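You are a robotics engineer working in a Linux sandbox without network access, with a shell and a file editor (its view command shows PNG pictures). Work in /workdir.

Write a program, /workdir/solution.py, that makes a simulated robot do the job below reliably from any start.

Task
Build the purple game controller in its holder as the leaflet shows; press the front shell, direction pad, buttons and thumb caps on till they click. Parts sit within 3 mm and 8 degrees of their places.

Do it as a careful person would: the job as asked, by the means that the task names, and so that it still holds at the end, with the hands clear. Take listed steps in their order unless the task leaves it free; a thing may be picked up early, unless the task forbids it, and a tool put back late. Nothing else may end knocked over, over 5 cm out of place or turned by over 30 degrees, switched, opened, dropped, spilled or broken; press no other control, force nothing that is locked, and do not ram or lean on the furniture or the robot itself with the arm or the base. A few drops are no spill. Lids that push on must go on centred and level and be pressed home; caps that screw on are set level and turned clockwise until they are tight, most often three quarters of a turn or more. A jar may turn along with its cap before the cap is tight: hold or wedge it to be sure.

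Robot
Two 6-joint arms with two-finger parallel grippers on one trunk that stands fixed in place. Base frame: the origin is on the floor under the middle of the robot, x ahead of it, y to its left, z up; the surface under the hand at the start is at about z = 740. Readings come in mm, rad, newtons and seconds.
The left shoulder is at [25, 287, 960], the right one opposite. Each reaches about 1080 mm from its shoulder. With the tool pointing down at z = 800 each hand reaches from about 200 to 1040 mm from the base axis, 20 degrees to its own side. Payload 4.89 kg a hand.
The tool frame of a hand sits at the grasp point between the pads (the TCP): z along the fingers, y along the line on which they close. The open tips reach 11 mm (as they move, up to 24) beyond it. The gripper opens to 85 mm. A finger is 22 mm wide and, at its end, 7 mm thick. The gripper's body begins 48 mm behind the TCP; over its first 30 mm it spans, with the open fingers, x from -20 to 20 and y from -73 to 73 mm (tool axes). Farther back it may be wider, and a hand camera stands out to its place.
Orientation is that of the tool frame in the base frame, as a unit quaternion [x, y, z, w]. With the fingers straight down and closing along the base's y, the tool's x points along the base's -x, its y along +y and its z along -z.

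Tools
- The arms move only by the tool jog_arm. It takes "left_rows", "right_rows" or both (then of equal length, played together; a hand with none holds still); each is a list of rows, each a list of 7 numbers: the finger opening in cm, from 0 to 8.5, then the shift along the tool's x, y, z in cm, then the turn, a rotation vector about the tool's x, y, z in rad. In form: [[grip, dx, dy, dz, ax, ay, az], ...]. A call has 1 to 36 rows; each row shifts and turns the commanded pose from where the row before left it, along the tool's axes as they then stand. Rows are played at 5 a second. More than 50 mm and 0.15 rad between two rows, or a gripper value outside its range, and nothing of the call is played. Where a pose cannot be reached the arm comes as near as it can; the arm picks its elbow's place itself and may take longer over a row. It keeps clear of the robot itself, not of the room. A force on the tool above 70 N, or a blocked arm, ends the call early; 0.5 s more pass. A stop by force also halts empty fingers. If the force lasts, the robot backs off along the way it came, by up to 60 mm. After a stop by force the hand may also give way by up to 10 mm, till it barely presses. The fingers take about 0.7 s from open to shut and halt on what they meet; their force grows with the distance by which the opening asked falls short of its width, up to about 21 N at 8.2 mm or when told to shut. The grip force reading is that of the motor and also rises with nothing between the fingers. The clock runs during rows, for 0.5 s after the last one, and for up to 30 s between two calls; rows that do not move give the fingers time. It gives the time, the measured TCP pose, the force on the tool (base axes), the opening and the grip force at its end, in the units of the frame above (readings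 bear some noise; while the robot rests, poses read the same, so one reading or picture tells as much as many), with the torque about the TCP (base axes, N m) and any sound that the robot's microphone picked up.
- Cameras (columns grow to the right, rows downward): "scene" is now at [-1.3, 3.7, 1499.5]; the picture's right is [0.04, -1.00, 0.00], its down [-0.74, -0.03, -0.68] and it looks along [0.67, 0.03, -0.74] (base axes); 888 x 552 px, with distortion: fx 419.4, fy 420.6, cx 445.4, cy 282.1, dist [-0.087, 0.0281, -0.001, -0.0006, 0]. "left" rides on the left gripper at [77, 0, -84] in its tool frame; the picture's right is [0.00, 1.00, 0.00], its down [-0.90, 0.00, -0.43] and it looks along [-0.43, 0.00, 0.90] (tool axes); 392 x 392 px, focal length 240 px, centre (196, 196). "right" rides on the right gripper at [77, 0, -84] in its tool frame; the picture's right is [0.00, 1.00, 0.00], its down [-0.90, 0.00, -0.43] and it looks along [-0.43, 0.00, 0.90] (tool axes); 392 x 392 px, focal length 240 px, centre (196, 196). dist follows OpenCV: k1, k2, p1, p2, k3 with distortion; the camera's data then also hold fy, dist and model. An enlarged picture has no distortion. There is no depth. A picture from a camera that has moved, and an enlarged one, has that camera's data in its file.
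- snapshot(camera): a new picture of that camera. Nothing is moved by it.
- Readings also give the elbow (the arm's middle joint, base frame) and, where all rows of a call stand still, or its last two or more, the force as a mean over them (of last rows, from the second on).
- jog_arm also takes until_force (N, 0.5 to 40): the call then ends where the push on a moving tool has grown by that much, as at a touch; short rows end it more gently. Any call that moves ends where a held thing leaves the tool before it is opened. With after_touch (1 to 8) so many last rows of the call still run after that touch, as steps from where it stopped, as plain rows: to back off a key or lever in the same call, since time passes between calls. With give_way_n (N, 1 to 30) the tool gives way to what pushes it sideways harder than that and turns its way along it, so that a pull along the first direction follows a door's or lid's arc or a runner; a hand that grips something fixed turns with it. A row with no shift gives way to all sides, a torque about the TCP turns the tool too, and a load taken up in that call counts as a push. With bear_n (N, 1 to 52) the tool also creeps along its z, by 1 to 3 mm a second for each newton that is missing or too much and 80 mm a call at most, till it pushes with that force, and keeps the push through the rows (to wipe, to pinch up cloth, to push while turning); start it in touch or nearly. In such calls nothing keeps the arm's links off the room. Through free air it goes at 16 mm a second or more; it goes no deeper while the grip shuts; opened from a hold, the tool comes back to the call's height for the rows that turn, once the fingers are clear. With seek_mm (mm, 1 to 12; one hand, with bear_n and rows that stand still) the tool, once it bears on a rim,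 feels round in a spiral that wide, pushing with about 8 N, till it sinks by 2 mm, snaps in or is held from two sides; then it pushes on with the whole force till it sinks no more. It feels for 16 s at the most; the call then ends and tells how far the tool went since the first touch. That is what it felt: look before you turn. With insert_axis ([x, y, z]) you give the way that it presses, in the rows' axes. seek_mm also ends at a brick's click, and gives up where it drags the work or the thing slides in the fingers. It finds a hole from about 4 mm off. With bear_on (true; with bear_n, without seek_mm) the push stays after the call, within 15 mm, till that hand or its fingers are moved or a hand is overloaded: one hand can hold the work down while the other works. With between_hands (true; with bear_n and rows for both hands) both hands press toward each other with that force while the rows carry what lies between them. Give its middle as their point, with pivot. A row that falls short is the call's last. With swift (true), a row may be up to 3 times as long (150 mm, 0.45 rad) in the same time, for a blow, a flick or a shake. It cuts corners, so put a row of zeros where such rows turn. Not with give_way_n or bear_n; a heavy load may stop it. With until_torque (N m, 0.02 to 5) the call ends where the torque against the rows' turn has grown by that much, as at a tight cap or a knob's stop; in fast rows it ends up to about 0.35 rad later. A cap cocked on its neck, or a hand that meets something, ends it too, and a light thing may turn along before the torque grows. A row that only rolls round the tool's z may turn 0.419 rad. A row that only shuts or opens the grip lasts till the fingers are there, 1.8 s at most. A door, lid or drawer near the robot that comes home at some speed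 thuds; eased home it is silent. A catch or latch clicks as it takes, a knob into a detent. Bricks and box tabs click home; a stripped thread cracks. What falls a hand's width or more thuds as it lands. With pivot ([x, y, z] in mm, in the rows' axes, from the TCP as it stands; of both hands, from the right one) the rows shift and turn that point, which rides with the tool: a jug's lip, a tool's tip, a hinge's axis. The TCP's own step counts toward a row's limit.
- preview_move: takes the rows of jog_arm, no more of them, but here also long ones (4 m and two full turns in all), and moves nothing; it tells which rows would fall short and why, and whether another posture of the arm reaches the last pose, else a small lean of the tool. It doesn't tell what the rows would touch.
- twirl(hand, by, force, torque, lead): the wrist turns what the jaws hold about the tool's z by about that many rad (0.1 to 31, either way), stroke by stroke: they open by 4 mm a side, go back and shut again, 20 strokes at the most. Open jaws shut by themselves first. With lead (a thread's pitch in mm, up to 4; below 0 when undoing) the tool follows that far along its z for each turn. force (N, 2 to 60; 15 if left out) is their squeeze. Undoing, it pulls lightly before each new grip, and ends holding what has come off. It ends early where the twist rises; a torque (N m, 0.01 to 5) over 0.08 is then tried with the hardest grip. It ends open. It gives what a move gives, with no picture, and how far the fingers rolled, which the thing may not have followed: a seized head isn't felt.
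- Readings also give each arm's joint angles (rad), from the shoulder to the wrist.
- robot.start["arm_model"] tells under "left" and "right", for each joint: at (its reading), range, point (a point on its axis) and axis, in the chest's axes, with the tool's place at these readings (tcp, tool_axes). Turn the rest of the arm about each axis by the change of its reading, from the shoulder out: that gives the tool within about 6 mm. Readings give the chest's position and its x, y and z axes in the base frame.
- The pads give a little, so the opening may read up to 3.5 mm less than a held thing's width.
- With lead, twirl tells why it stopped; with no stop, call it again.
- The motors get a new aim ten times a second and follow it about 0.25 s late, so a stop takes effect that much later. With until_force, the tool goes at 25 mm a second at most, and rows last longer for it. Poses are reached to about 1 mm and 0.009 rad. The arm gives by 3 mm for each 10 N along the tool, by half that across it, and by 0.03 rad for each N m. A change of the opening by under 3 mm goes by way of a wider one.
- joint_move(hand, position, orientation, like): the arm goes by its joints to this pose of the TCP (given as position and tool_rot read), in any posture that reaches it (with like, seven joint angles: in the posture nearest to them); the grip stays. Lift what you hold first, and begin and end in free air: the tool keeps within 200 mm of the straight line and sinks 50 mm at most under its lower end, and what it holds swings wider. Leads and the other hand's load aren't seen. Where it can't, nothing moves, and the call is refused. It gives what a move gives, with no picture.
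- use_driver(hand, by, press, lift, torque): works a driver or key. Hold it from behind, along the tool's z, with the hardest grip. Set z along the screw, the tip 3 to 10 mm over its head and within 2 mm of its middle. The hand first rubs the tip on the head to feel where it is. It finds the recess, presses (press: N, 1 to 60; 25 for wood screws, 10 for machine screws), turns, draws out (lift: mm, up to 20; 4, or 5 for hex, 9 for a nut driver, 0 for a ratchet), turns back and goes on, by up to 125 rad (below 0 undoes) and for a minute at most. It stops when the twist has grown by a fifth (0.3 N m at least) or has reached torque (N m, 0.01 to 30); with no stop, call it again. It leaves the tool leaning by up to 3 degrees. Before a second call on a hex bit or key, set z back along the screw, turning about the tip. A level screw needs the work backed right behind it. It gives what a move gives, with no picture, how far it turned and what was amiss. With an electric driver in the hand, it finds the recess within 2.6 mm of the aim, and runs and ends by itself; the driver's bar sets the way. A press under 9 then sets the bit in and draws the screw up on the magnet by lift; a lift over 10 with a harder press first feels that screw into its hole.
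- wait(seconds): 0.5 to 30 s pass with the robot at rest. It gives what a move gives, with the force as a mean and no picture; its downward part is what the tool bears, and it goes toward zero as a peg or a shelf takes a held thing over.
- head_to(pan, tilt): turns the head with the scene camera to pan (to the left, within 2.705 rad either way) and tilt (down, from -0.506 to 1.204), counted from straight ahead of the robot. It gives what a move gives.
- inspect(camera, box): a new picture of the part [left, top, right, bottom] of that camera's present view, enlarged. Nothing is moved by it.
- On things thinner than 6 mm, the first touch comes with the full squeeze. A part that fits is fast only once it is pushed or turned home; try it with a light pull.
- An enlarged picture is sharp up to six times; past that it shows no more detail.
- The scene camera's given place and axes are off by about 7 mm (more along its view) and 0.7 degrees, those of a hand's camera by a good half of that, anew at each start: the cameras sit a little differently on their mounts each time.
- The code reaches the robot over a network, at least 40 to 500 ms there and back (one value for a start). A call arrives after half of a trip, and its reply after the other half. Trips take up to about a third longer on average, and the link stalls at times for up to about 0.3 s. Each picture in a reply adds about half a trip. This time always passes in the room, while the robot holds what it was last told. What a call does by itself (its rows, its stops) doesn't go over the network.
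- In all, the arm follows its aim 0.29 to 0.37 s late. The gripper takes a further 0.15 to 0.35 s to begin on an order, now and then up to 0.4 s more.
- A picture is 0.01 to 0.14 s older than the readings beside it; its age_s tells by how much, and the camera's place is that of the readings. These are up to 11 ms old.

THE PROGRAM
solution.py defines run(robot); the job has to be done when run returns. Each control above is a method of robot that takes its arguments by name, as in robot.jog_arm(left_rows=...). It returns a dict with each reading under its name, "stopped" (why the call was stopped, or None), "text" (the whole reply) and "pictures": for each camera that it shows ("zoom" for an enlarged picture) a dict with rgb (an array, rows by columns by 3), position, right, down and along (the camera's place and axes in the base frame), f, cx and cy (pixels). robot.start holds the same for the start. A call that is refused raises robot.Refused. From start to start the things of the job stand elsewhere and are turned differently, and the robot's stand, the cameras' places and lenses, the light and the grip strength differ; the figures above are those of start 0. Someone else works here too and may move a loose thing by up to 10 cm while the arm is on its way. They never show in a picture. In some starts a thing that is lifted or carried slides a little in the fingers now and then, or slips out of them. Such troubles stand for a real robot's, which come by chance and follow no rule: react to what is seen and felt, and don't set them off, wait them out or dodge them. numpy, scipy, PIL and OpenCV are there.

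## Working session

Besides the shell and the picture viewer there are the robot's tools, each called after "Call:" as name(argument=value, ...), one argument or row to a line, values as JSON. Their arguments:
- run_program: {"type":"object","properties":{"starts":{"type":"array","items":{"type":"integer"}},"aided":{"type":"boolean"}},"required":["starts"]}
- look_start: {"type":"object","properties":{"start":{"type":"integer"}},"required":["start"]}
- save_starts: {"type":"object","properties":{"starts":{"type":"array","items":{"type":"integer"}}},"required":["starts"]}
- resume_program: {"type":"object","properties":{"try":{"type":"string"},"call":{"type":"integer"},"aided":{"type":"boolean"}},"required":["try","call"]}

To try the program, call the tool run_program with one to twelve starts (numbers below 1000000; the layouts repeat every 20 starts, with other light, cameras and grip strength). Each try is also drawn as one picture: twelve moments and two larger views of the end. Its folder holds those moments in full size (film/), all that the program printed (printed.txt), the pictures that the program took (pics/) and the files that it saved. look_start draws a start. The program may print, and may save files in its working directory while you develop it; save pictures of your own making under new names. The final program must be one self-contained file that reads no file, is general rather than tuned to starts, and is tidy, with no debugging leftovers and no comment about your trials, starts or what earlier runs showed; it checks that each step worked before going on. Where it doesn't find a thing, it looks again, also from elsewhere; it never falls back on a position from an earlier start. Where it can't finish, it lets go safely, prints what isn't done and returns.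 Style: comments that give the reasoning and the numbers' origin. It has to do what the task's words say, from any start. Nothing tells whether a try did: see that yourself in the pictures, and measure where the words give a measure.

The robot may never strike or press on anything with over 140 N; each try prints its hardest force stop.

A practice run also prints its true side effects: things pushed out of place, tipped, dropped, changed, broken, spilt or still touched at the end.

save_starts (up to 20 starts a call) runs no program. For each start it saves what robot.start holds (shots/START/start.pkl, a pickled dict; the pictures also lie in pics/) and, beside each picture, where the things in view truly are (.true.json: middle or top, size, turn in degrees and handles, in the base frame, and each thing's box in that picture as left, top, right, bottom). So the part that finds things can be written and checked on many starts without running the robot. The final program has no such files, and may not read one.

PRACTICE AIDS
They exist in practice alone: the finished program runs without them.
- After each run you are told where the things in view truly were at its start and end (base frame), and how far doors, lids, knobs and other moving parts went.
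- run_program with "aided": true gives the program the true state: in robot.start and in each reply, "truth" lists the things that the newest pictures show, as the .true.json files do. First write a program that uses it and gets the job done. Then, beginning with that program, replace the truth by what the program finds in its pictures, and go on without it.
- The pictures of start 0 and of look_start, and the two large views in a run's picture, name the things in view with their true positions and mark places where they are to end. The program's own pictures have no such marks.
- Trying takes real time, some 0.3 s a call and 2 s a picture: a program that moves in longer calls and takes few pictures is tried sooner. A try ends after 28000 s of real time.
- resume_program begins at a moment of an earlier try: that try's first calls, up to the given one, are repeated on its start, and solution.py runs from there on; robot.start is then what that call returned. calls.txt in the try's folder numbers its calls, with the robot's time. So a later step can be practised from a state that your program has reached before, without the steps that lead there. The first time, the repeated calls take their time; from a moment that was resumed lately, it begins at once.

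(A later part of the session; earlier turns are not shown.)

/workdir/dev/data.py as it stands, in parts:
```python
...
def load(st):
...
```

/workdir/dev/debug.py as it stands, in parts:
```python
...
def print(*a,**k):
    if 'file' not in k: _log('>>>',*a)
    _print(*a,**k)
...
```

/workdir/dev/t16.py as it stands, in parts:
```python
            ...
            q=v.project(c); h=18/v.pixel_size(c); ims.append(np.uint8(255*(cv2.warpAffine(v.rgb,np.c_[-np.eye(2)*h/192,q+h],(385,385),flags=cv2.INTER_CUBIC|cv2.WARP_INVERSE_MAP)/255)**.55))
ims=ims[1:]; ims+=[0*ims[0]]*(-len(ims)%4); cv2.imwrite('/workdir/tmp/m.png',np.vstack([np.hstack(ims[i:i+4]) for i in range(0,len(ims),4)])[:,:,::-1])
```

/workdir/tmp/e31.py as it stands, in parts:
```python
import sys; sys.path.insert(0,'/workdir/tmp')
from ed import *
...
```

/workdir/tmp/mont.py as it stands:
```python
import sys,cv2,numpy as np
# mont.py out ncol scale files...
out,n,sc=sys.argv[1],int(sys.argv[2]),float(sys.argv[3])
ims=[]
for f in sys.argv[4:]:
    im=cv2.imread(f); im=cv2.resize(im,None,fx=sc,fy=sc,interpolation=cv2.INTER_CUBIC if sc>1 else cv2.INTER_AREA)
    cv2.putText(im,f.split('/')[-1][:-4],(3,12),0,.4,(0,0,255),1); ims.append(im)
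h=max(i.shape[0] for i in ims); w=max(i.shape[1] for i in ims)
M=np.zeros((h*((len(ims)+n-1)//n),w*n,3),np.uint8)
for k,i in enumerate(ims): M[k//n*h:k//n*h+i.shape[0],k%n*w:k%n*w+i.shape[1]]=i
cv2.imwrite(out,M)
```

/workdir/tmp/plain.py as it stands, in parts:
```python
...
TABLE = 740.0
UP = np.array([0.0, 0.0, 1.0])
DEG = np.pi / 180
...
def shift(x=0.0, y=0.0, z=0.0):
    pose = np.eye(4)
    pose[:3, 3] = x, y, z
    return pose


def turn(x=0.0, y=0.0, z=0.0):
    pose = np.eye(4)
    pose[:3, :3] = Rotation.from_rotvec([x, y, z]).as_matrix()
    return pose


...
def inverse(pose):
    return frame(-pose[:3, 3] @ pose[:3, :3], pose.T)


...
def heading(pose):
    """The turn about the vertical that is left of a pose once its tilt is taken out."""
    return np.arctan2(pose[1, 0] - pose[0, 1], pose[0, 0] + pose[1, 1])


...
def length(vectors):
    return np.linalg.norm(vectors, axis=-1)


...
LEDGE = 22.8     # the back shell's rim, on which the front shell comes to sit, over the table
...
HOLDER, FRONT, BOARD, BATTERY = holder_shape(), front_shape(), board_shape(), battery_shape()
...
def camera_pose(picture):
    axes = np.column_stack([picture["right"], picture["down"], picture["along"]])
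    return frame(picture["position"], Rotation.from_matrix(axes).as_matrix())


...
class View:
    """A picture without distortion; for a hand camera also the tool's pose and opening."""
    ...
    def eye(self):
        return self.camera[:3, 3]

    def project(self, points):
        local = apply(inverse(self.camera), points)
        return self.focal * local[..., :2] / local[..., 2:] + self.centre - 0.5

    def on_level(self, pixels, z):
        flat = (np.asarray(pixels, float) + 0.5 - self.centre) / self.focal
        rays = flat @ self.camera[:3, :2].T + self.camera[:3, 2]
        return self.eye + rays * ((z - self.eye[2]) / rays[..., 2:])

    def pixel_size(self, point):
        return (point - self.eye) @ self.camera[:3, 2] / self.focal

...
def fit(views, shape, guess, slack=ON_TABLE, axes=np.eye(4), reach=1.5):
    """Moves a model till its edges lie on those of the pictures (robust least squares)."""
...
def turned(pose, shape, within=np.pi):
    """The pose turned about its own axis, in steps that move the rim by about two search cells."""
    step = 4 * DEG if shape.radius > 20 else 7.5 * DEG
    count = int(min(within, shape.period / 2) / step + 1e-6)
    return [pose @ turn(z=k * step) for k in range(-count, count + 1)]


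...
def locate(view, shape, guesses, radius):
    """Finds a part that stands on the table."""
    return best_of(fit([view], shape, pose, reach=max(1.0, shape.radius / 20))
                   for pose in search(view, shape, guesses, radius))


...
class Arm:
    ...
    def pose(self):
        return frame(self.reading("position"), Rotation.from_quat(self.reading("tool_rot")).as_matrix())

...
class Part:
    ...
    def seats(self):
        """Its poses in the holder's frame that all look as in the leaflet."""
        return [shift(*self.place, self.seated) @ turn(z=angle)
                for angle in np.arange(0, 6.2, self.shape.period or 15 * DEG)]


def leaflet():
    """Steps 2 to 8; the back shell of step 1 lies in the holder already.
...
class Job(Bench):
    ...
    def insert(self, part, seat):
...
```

```bash
cd /workdir; ls runs/029_start203/film runs/029_start203 | head -30; ls runs/029_start203/pics | grep png | tr '\n' ' ' | cut -c1-1500; sed -n 95,112p runs/029_start205/calls.txt | cut -c1-200
```

```text
runs/029_start203:
calls.txt
film
film.png
pics
printed.txt
solution.py

runs/029_start203/film:
00_0s.png
01_25s.png
02_55s.png
03_90s.png
04_118s.png
05_155s.png
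06_208s.png
07_261s.png
08_326s.png
09_407s.png
10_502s.png
11_618s.png
000_left.png 000_right.png 000_scene.png 005_scene.png 006_zoom.png 007_zoom.png 008_zoom.png 009_zoom.png 010_zoom.png 011_zoom.png 012_zoom.png 013_zoom.png 014_zoom.png 017_zoom.png 018_zoom.png 019_zoom.png 021_zoom.png 024_zoom.png 027_zoom.png 029_zoom.png 033_zoom.png 034_zoom.png 036_zoom.png 038_zoom.png 041_zoom.png 043_zoom.png 046_zoom.png 049_zoom.png 055_zoom.png 059_zoom.png 060_zoom.png 070_zoom.png 071_zoom.png 074_zoom.png 080_zoom.png 084_zoom.png 085_zoom.png 093_zoom.png 094_zoom.png 104_zoom.png 105_zoom.png 107_zoom.png 113_zoom.png 117_zoom.png 118_zoom.png 127_zoom.png 128_zoom.png 130_zoom.png 136_zoom.png 140_zoom.png 141_zoom.png 149_zoom.png 150_zoom.png 153_zoom.png 159_zoom.png 162_zoom.png 163_zoom.png 183_zoom.png 188_zoom.png 192_zoom.png 193_zoom.png 210_zoom.png 216_zoom.png 219_zoom.png 220_zoom.png 236_zoom.png 242_zoom.png 245_zoom.png 246_zoom.png 262_zoom.png 268_zoom.png 271_zoom.png 272_zoom.png 289_zoom.png 295_zoom.png 298_zoom.png 299_zoom.png 316_zoom.png 321_zoom.png 324_zoom.png 325_zoom.png 343_zoom.png 348_zoom.png 351_zoom.png 352_zoom.png 371_zoom.png 376_zoom.png 379_zoom.png 380_zoom.png 
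95 168.9 s inspect
96 169.3 s inspect
97 172.2 s jog_arm
98 172.6 s inspect
99 174.5 s jog_arm
100 176.5 s jog_arm
101 177.6 s joint_move
102 179.6 s jog_arm
103 181.2 s jog_arm
104 183.1 s jog_arm
105 186.8 s jog_arm
106 187.1 s inspect
107 191.4 s jog_arm
108 191.7 s snapshot
109 192.2 s inspect
110 192.7 s inspect
111 193.2 s inspect
112 193.7 s inspect
```

View /workdir/runs/029_start203/film.png

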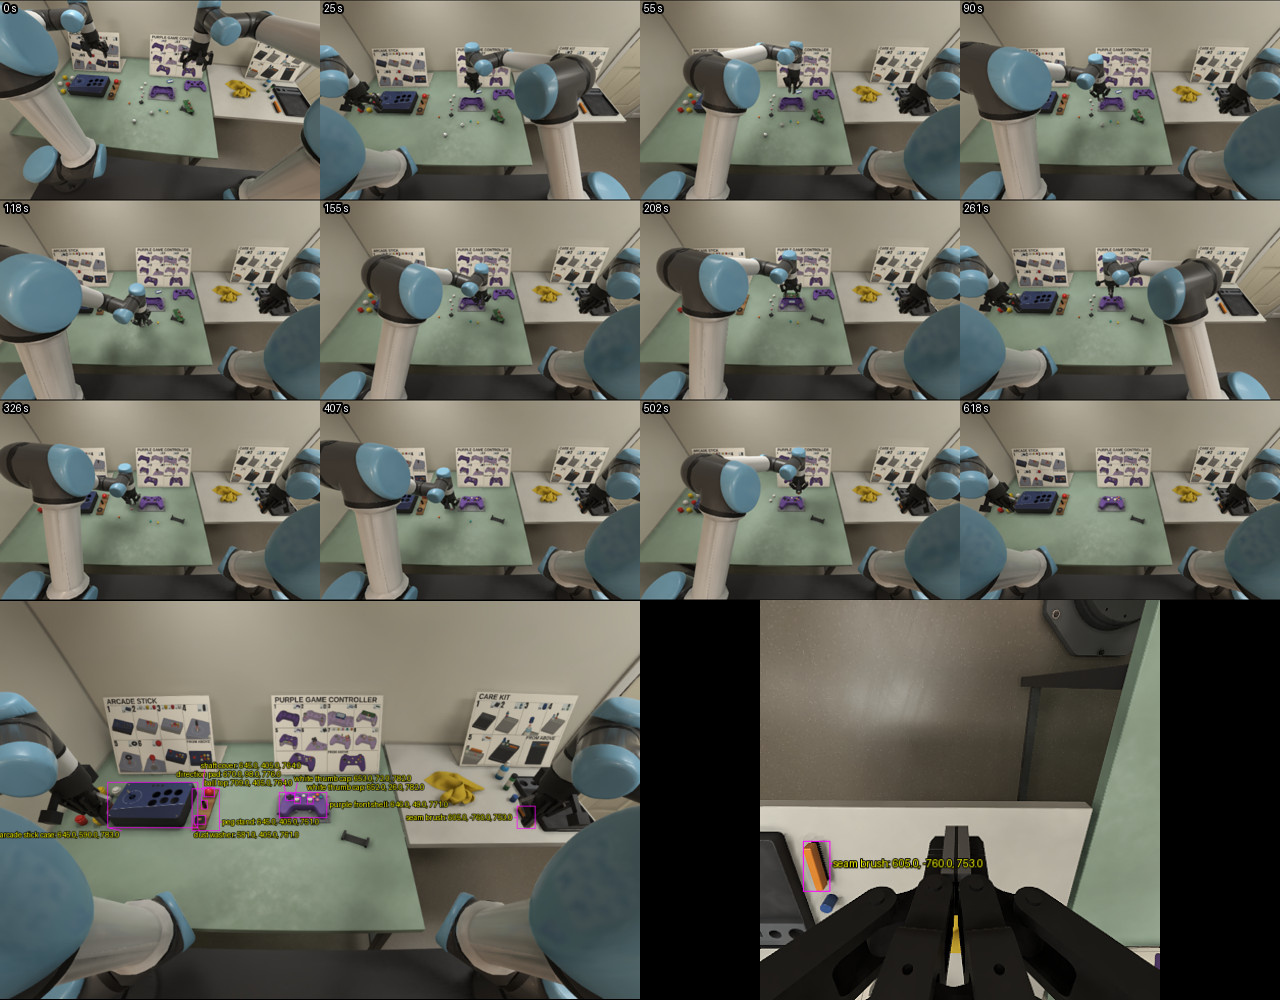

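```bash
cd /workdir && cat runs/029_start203/pics/149_zoom.json; echo; cat > dev/verify.py <<'EOF'
"""For plain runs: motors' yaw in the last picture of the open holder, and a montage of it with the end state."""
import sys,glob,json,re; sys.path.insert(0,'/workdir/tmp')
from plain import *
def view(f):
    j=json.load(open(f[:-4]+'.json')); rgb=cv2.imread(f)[:,:,::-1].copy()
    return View(rgb,camera_pose(j),j['f'],(j['cx'],j['cy']))
def pur(im):
    im=im.astype(int); return (im[...,2]>im[...,1]*1.35+8)&(im[...,0]>im[...,1]*1.12)
def grn(im):
    im=im.astype(int); return (im[...,1]>im[...,0]*1.3+4)&(im[...,1]>im[...,2]*1.25)
tiles=[]
for d in sorted(sum((glob.glob(f'/workdir/runs/{a}*') for a in sys.argv[1:]),[])):
    fs=sorted(glob.glob(d+'/pics/*_zoom.png'),key=lambda f:int(re.findall(r'(\d+)_zoom',f)[0])); best=None
    for f in reversed(fs):
        v=view(f)
        if v.eye[2]>1100: continue
        c=v.on_level(np.array(v.rgb.shape[1::-1])/2,TABLE+LEDGE); span=v.pixel_size(c)*v.rgb.shape[1]
        if span<175 or pur(v.rgb).mean()<0.08 or grn(v.rgb).mean()<0.03: continue
        s=locate(v,HOLDER,turned(shift(*c[:2],TABLE)@turn(z=-np.pi/2),HOLDER,9*DEG),45)
        for r in (4,2): s=fit([v],HOLDER,s.pose,np.array([20,20,10,.01,.01,.1]),reach=r)
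        if s.support>0.45: best=f,v,s; break
    if not best: print(d,'no picture'); continue
    f,v,s=best; out=[]
    for p in leaflet()[:4]:
        if p.shape is BATTERY: continue
        g=s.pose@p.seats()[0]; m=locate(v,p.shape,turned(g,p.shape,40*DEG),3); o=inverse(g)@m.pose
        out.append(f'{p.name} {length(o[:2,3]):.1f}mm {heading(o)/DEG:+.1f}deg ({m.support:.2f})')
    print(d[-12:],f[-12:],f'{s.support:.2f}',' | '.join(out))
    e=cv2.imread(sorted(glob.glob(d+'/film/*.png'))[-1])
    a=cv2.resize(v.rgb[::-1,::-1,::-1],(200,200),interpolation=cv2.INTER_AREA)
    sc=json.load(open(sorted(glob.glob(d+'/pics/*_scene.json'))[1])); k=e.shape[1]/888
    q=View(None,camera_pose(sc),sc['f']*k,(sc['cx']*k,sc['cy']*k)).project(s.pose[:3,3]+25*UP).astype(int); h=int(48*k)
    b=cv2.resize(e[q[1]-h*2//3:q[1]+h*2//3,q[0]-h:q[0]+h],(200,133),interpolation=cv2.INTER_CUBIC)
    t=np.vstack([a,b]); cv2.putText(t,d.split('start')[-1],(3,14),0,.5,(0,255,255)); tiles.append(t)
n=6 if len(tiles)>10 else 5
while len(tiles)%n: tiles.append(0*tiles[0])
cv2.imwrite('/workdir/tmp/m.png',np.vstack([np.hstack(tiles[i:i+n]) for i in range(0,len(tiles),n)]))
EOF
python3 dev/verify.py 029
```

```text
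{"position": [729.2, 50.8, 929.1], "right": [0.0019, -1.0, -0.0077], "down": [-0.9013, -0.0051, 0.4331], "along": [-0.4332, 0.0061, -0.9013], "f": 382.4, "cx": 196.0, "cy": 197.6, "age_s": 0.065}
029_start200 141_zoom.png 0.70 left motor 0.3mm +1.4deg (0.76) | right motor 0.1mm -1.2deg (0.82) | board 0.3mm -0.2deg (0.91)
029_start201 137_zoom.png 0.70 left motor 0.4mm +3.6deg (0.78) | right motor 0.6mm +4.1deg (0.83) | board 0.4mm -0.3deg (0.94)
029_start202 140_zoom.png 0.70 left motor 0.4mm -1.9deg (0.72) | right motor 0.2mm +0.9deg (0.83) | board 0.3mm -0.1deg (0.91)
/workdir/runs/029_start203 no picture
029_start204 139_zoom.png 0.63 left motor 0.2mm +25.0deg (0.45) | right motor 1.0mm -9.2deg (0.42) | board 0.2mm -0.1deg (0.88)
029_start205 184_zoom.png 0.69 left motor 0.3mm -1.4deg (0.82) | right motor 0.3mm -3.2deg (0.84) | board 0.3mm -0.1deg (0.93)
029_start206 140_zoom.png 0.72 left motor 0.1mm -1.4deg (0.77) | right motor 0.3mm +0.9deg (0.84) | board 0.3mm +0.1deg (0.91)
029_start207 140_zoom.png 0.63 left motor 0.3mm +43.7deg (0.54) | right motor 0.7mm -19.7deg (0.51) | board 0.4mm -0.1deg (0.89)
029_start208 142_zoom.png 0.69 left motor 0.4mm -2.4deg (0.74) | right motor 0.2mm +0.0deg (0.79) | board 0.4mm -0.1deg (0.93)
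/workdir/runs/029_start209 no picture
```

View /workdir/tmp/m.png

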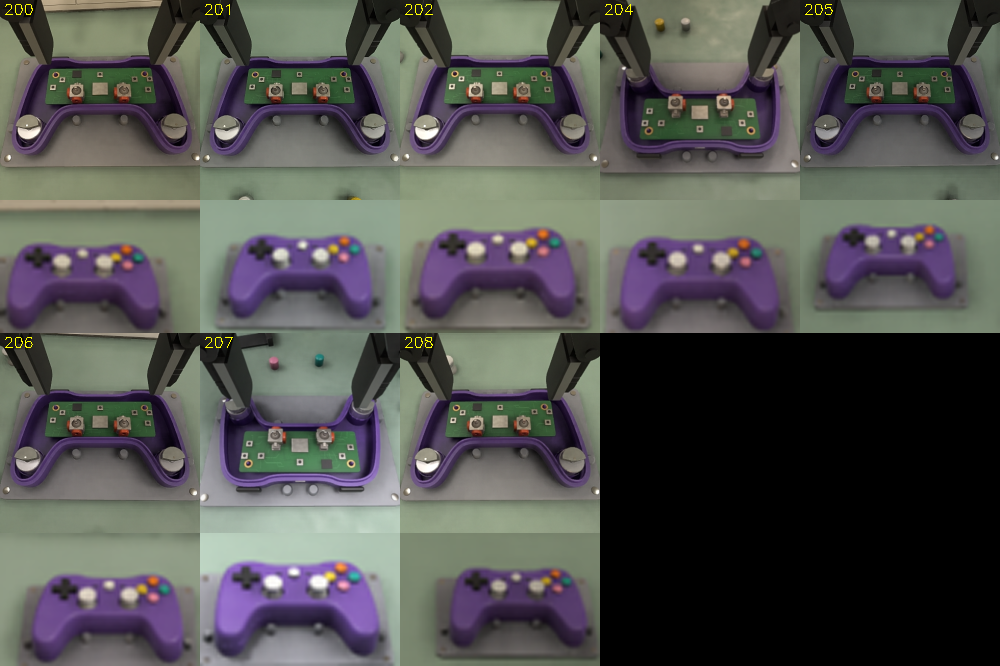

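```bash
cd /workdir && cat > dev/verify.py <<'EOF'
"""For plain runs: inner parts in the last clear picture of the open holder, and a montage of the end states."""
import sys,glob,json,re; sys.path.insert(0,'/workdir/tmp')
from plain import *
def view(f):
    j=json.load(open(f[:-4]+'.json')); rgb=cv2.imread(f)[:,:,::-1].copy()
    return View(rgb,camera_pose(j),j['f'],(j['cx'],j['cy']))
def pur(im):
    im=im.astype(int); return (im[...,2]>im[...,1]*1.25+4)&(im[...,0]>im[...,1]*1.05)
tiles=[]
for d in sorted(sum((glob.glob(f'/workdir/runs/{a}*') for a in sys.argv[1:]),[])):
    fs=sorted(glob.glob(d+'/pics/*_zoom.png'),key=lambda f:int(re.findall(r'(\d+)_zoom',f)[0])); out={}; H=None
    for f in reversed(fs):
        v=view(f)
        if v.eye[2]>1100: continue
        c=v.on_level(np.array(v.rgb.shape[1::-1])/2,TABLE+LEDGE); span=v.pixel_size(c)*v.rgb.shape[1]
        if span<175 or pur(v.rgb).mean()<0.06: continue
        s=locate(v,HOLDER,turned(shift(*c[:2],TABLE)@turn(z=-np.pi/2),HOLDER,9*DEG),45)
        for r in (4,2): s=fit([v],HOLDER,s.pose,np.array([20,20,10,.01,.01,.1]),reach=r)
        if s.support<0.55: continue
        H=s.pose
        for p in leaflet()[:4]:
            if p.name in out: continue
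            g=s.pose@p.seats()[0]; m=locate(v,p.shape,turned(g,p.shape),3); o=inverse(g)@m.pose
            if m.support>0.66: out[p.name]=f'{length(o[:2,3]):.1f}mm {heading(o)/DEG:+.1f}'
        if len(out)==4: break
    print(d[-12:],' | '.join(f'{p.name} {out.get(p.name)}' for p in leaflet()[:4]))
    e=cv2.imread(sorted(glob.glob(d+'/film/*.png'))[-1])
    sc=json.load(open(sorted(glob.glob(d+'/pics/*_scene.json'))[1])); k=e.shape[1]/888
    q=View(None,camera_pose(sc),sc['f']*k,(sc['cx']*k,sc['cy']*k)).project(H[:3,3]+20*UP).astype(int); h=int(50*k)
    t=cv2.resize(e[q[1]-h*2//3:q[1]+h*2//3,q[0]-h:q[0]+h],(180,120),interpolation=cv2.INTER_CUBIC)
    cv2.putText(t,d.split('start')[-1],(3,14),0,.5,(0,255,255)); tiles.append(t)
n=6 if len(tiles)>10 else 5
while len(tiles)%n: tiles.append(0*tiles[0])
cv2.imwrite('/workdir/tmp/m.png',np.vstack([np.hstack(tiles[i:i+n]) for i in range(0,len(tiles),n)]))
EOF
python3 dev/verify.py 029; ls runs/029_start205/pics | grep png | sed -n 38,48p | tr '\n' ' '; python3 tmp/mont.py tmp/m2.png 2 0.6 $(ls runs/029_start205/pics/*zoom.png | awk -F/ '{n=substr($4,1,3)+0} n>=105 && n<=118')
```

```text
029_start200 left motor 0.3mm +1.4 | right motor 0.1mm -1.2 | battery 0.8mm +0.1 | board 0.3mm -0.2
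029_start201 left motor 0.4mm +3.6 | right motor 0.6mm +4.1 | battery 0.5mm -0.4 | board 0.4mm -0.3
029_start202 left motor 0.4mm -1.9 | right motor 0.2mm +0.9 | battery 0.3mm +0.3 | board 0.3mm -0.1
029_start203 left motor 0.4mm +2.0 | right motor 0.4mm -13.3 | battery None | board None
029_start204 left motor 0.2mm -4.3 | right motor 0.4mm -1.7 | battery None | board 0.2mm -0.1
029_start205 left motor 0.3mm -1.4 | right motor 0.3mm -3.2 | battery 0.3mm +0.1 | board 0.3mm -0.1
029_start206 left motor 0.1mm -1.4 | right motor 0.3mm +0.9 | battery 0.5mm -0.1 | board 0.3mm +0.1
029_start207 left motor 0.4mm +1.8 | right motor None | battery None | board 0.4mm -0.1
029_start208 left motor 0.4mm -2.4 | right motor 0.2mm +0.0 | battery 0.5mm -0.0 | board 0.4mm -0.1
029_start209 left motor 0.3mm -2.3 | right motor 0.5mm +1.6 | battery 0.8mm +0.2 | board None
095_zoom.png 096_zoom.png 105_zoom.png 106_zoom.png 116_zoom.png 117_zoom.png 119_zoom.png 129_zoom.png 131_scene.png 132_zoom.png 133_zoom.png 
```

View /workdir/tmp/m.png

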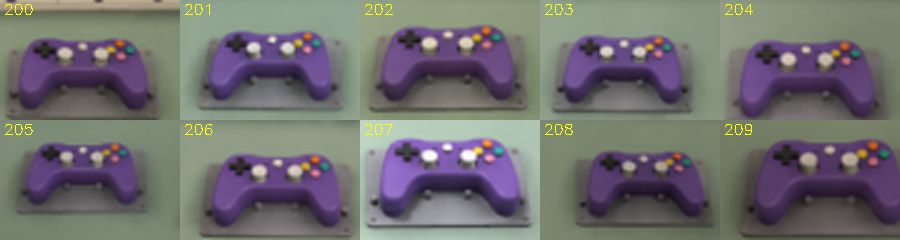

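View /workdir/tmp/m2.png

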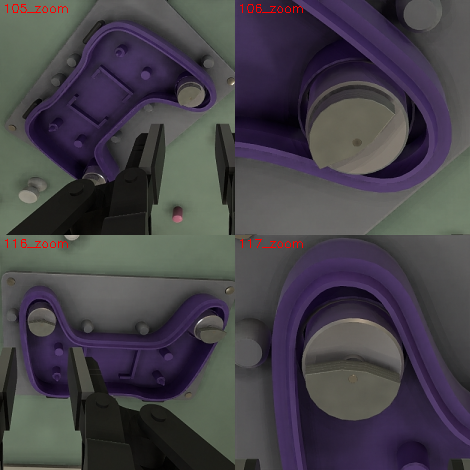

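```bash
cd /workdir && python3 tmp/mont.py tmp/m.png 4 0.8 $(for n in 093 094 104 105 118 127 141 149; do echo runs/029_start203/pics/${n}_zoom.png; done)
```

```text
(no output)
```

View /workdir/tmp/m.png

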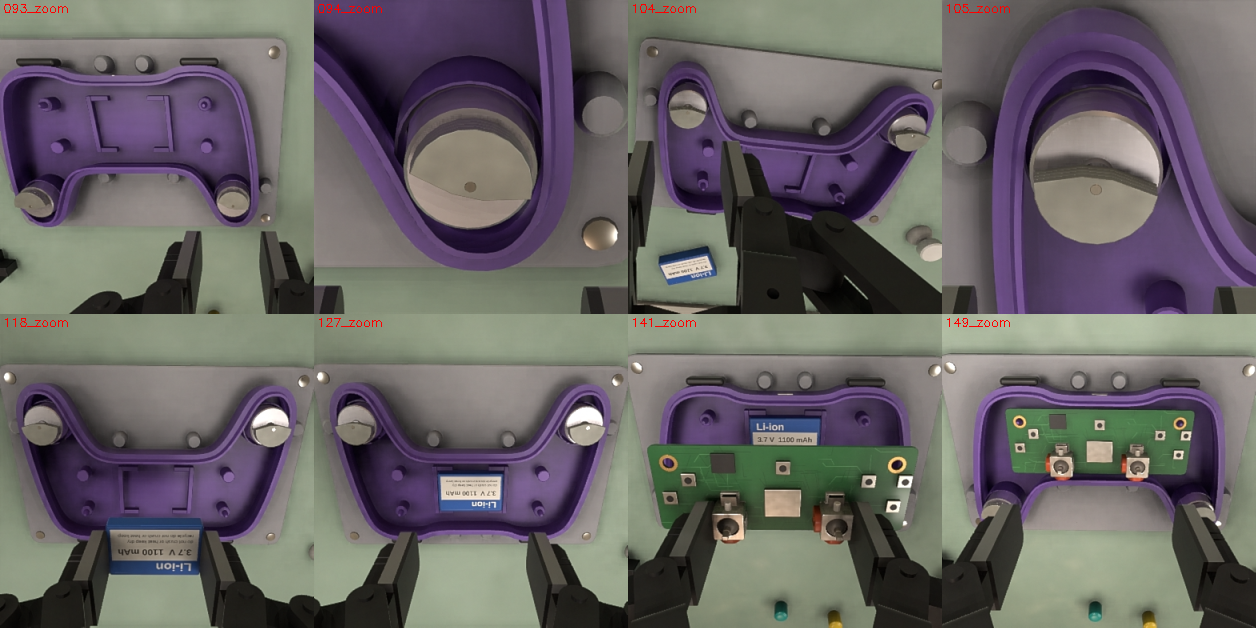

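```bash
cd /workdir && sed -i 's/if s.support<0.55: continue/if s.support<0.42: continue/' dev/verify.py && python3 dev/verify.py 029_start203 029_start204 029_start207 029_start209
```

```text
029_start203 left motor 0.4mm +2.0 | right motor 3.2mm +5.2 | battery None | board None
029_start204 left motor 0.2mm -4.3 | right motor 0.4mm -1.7 | battery None | board 0.2mm -0.1
029_start207 left motor 0.4mm +1.8 | right motor None | battery None | board 0.4mm -0.1
029_start209 left motor 0.3mm -2.3 | right motor 0.5mm +1.6 | battery 0.8mm +0.2 | board None
```

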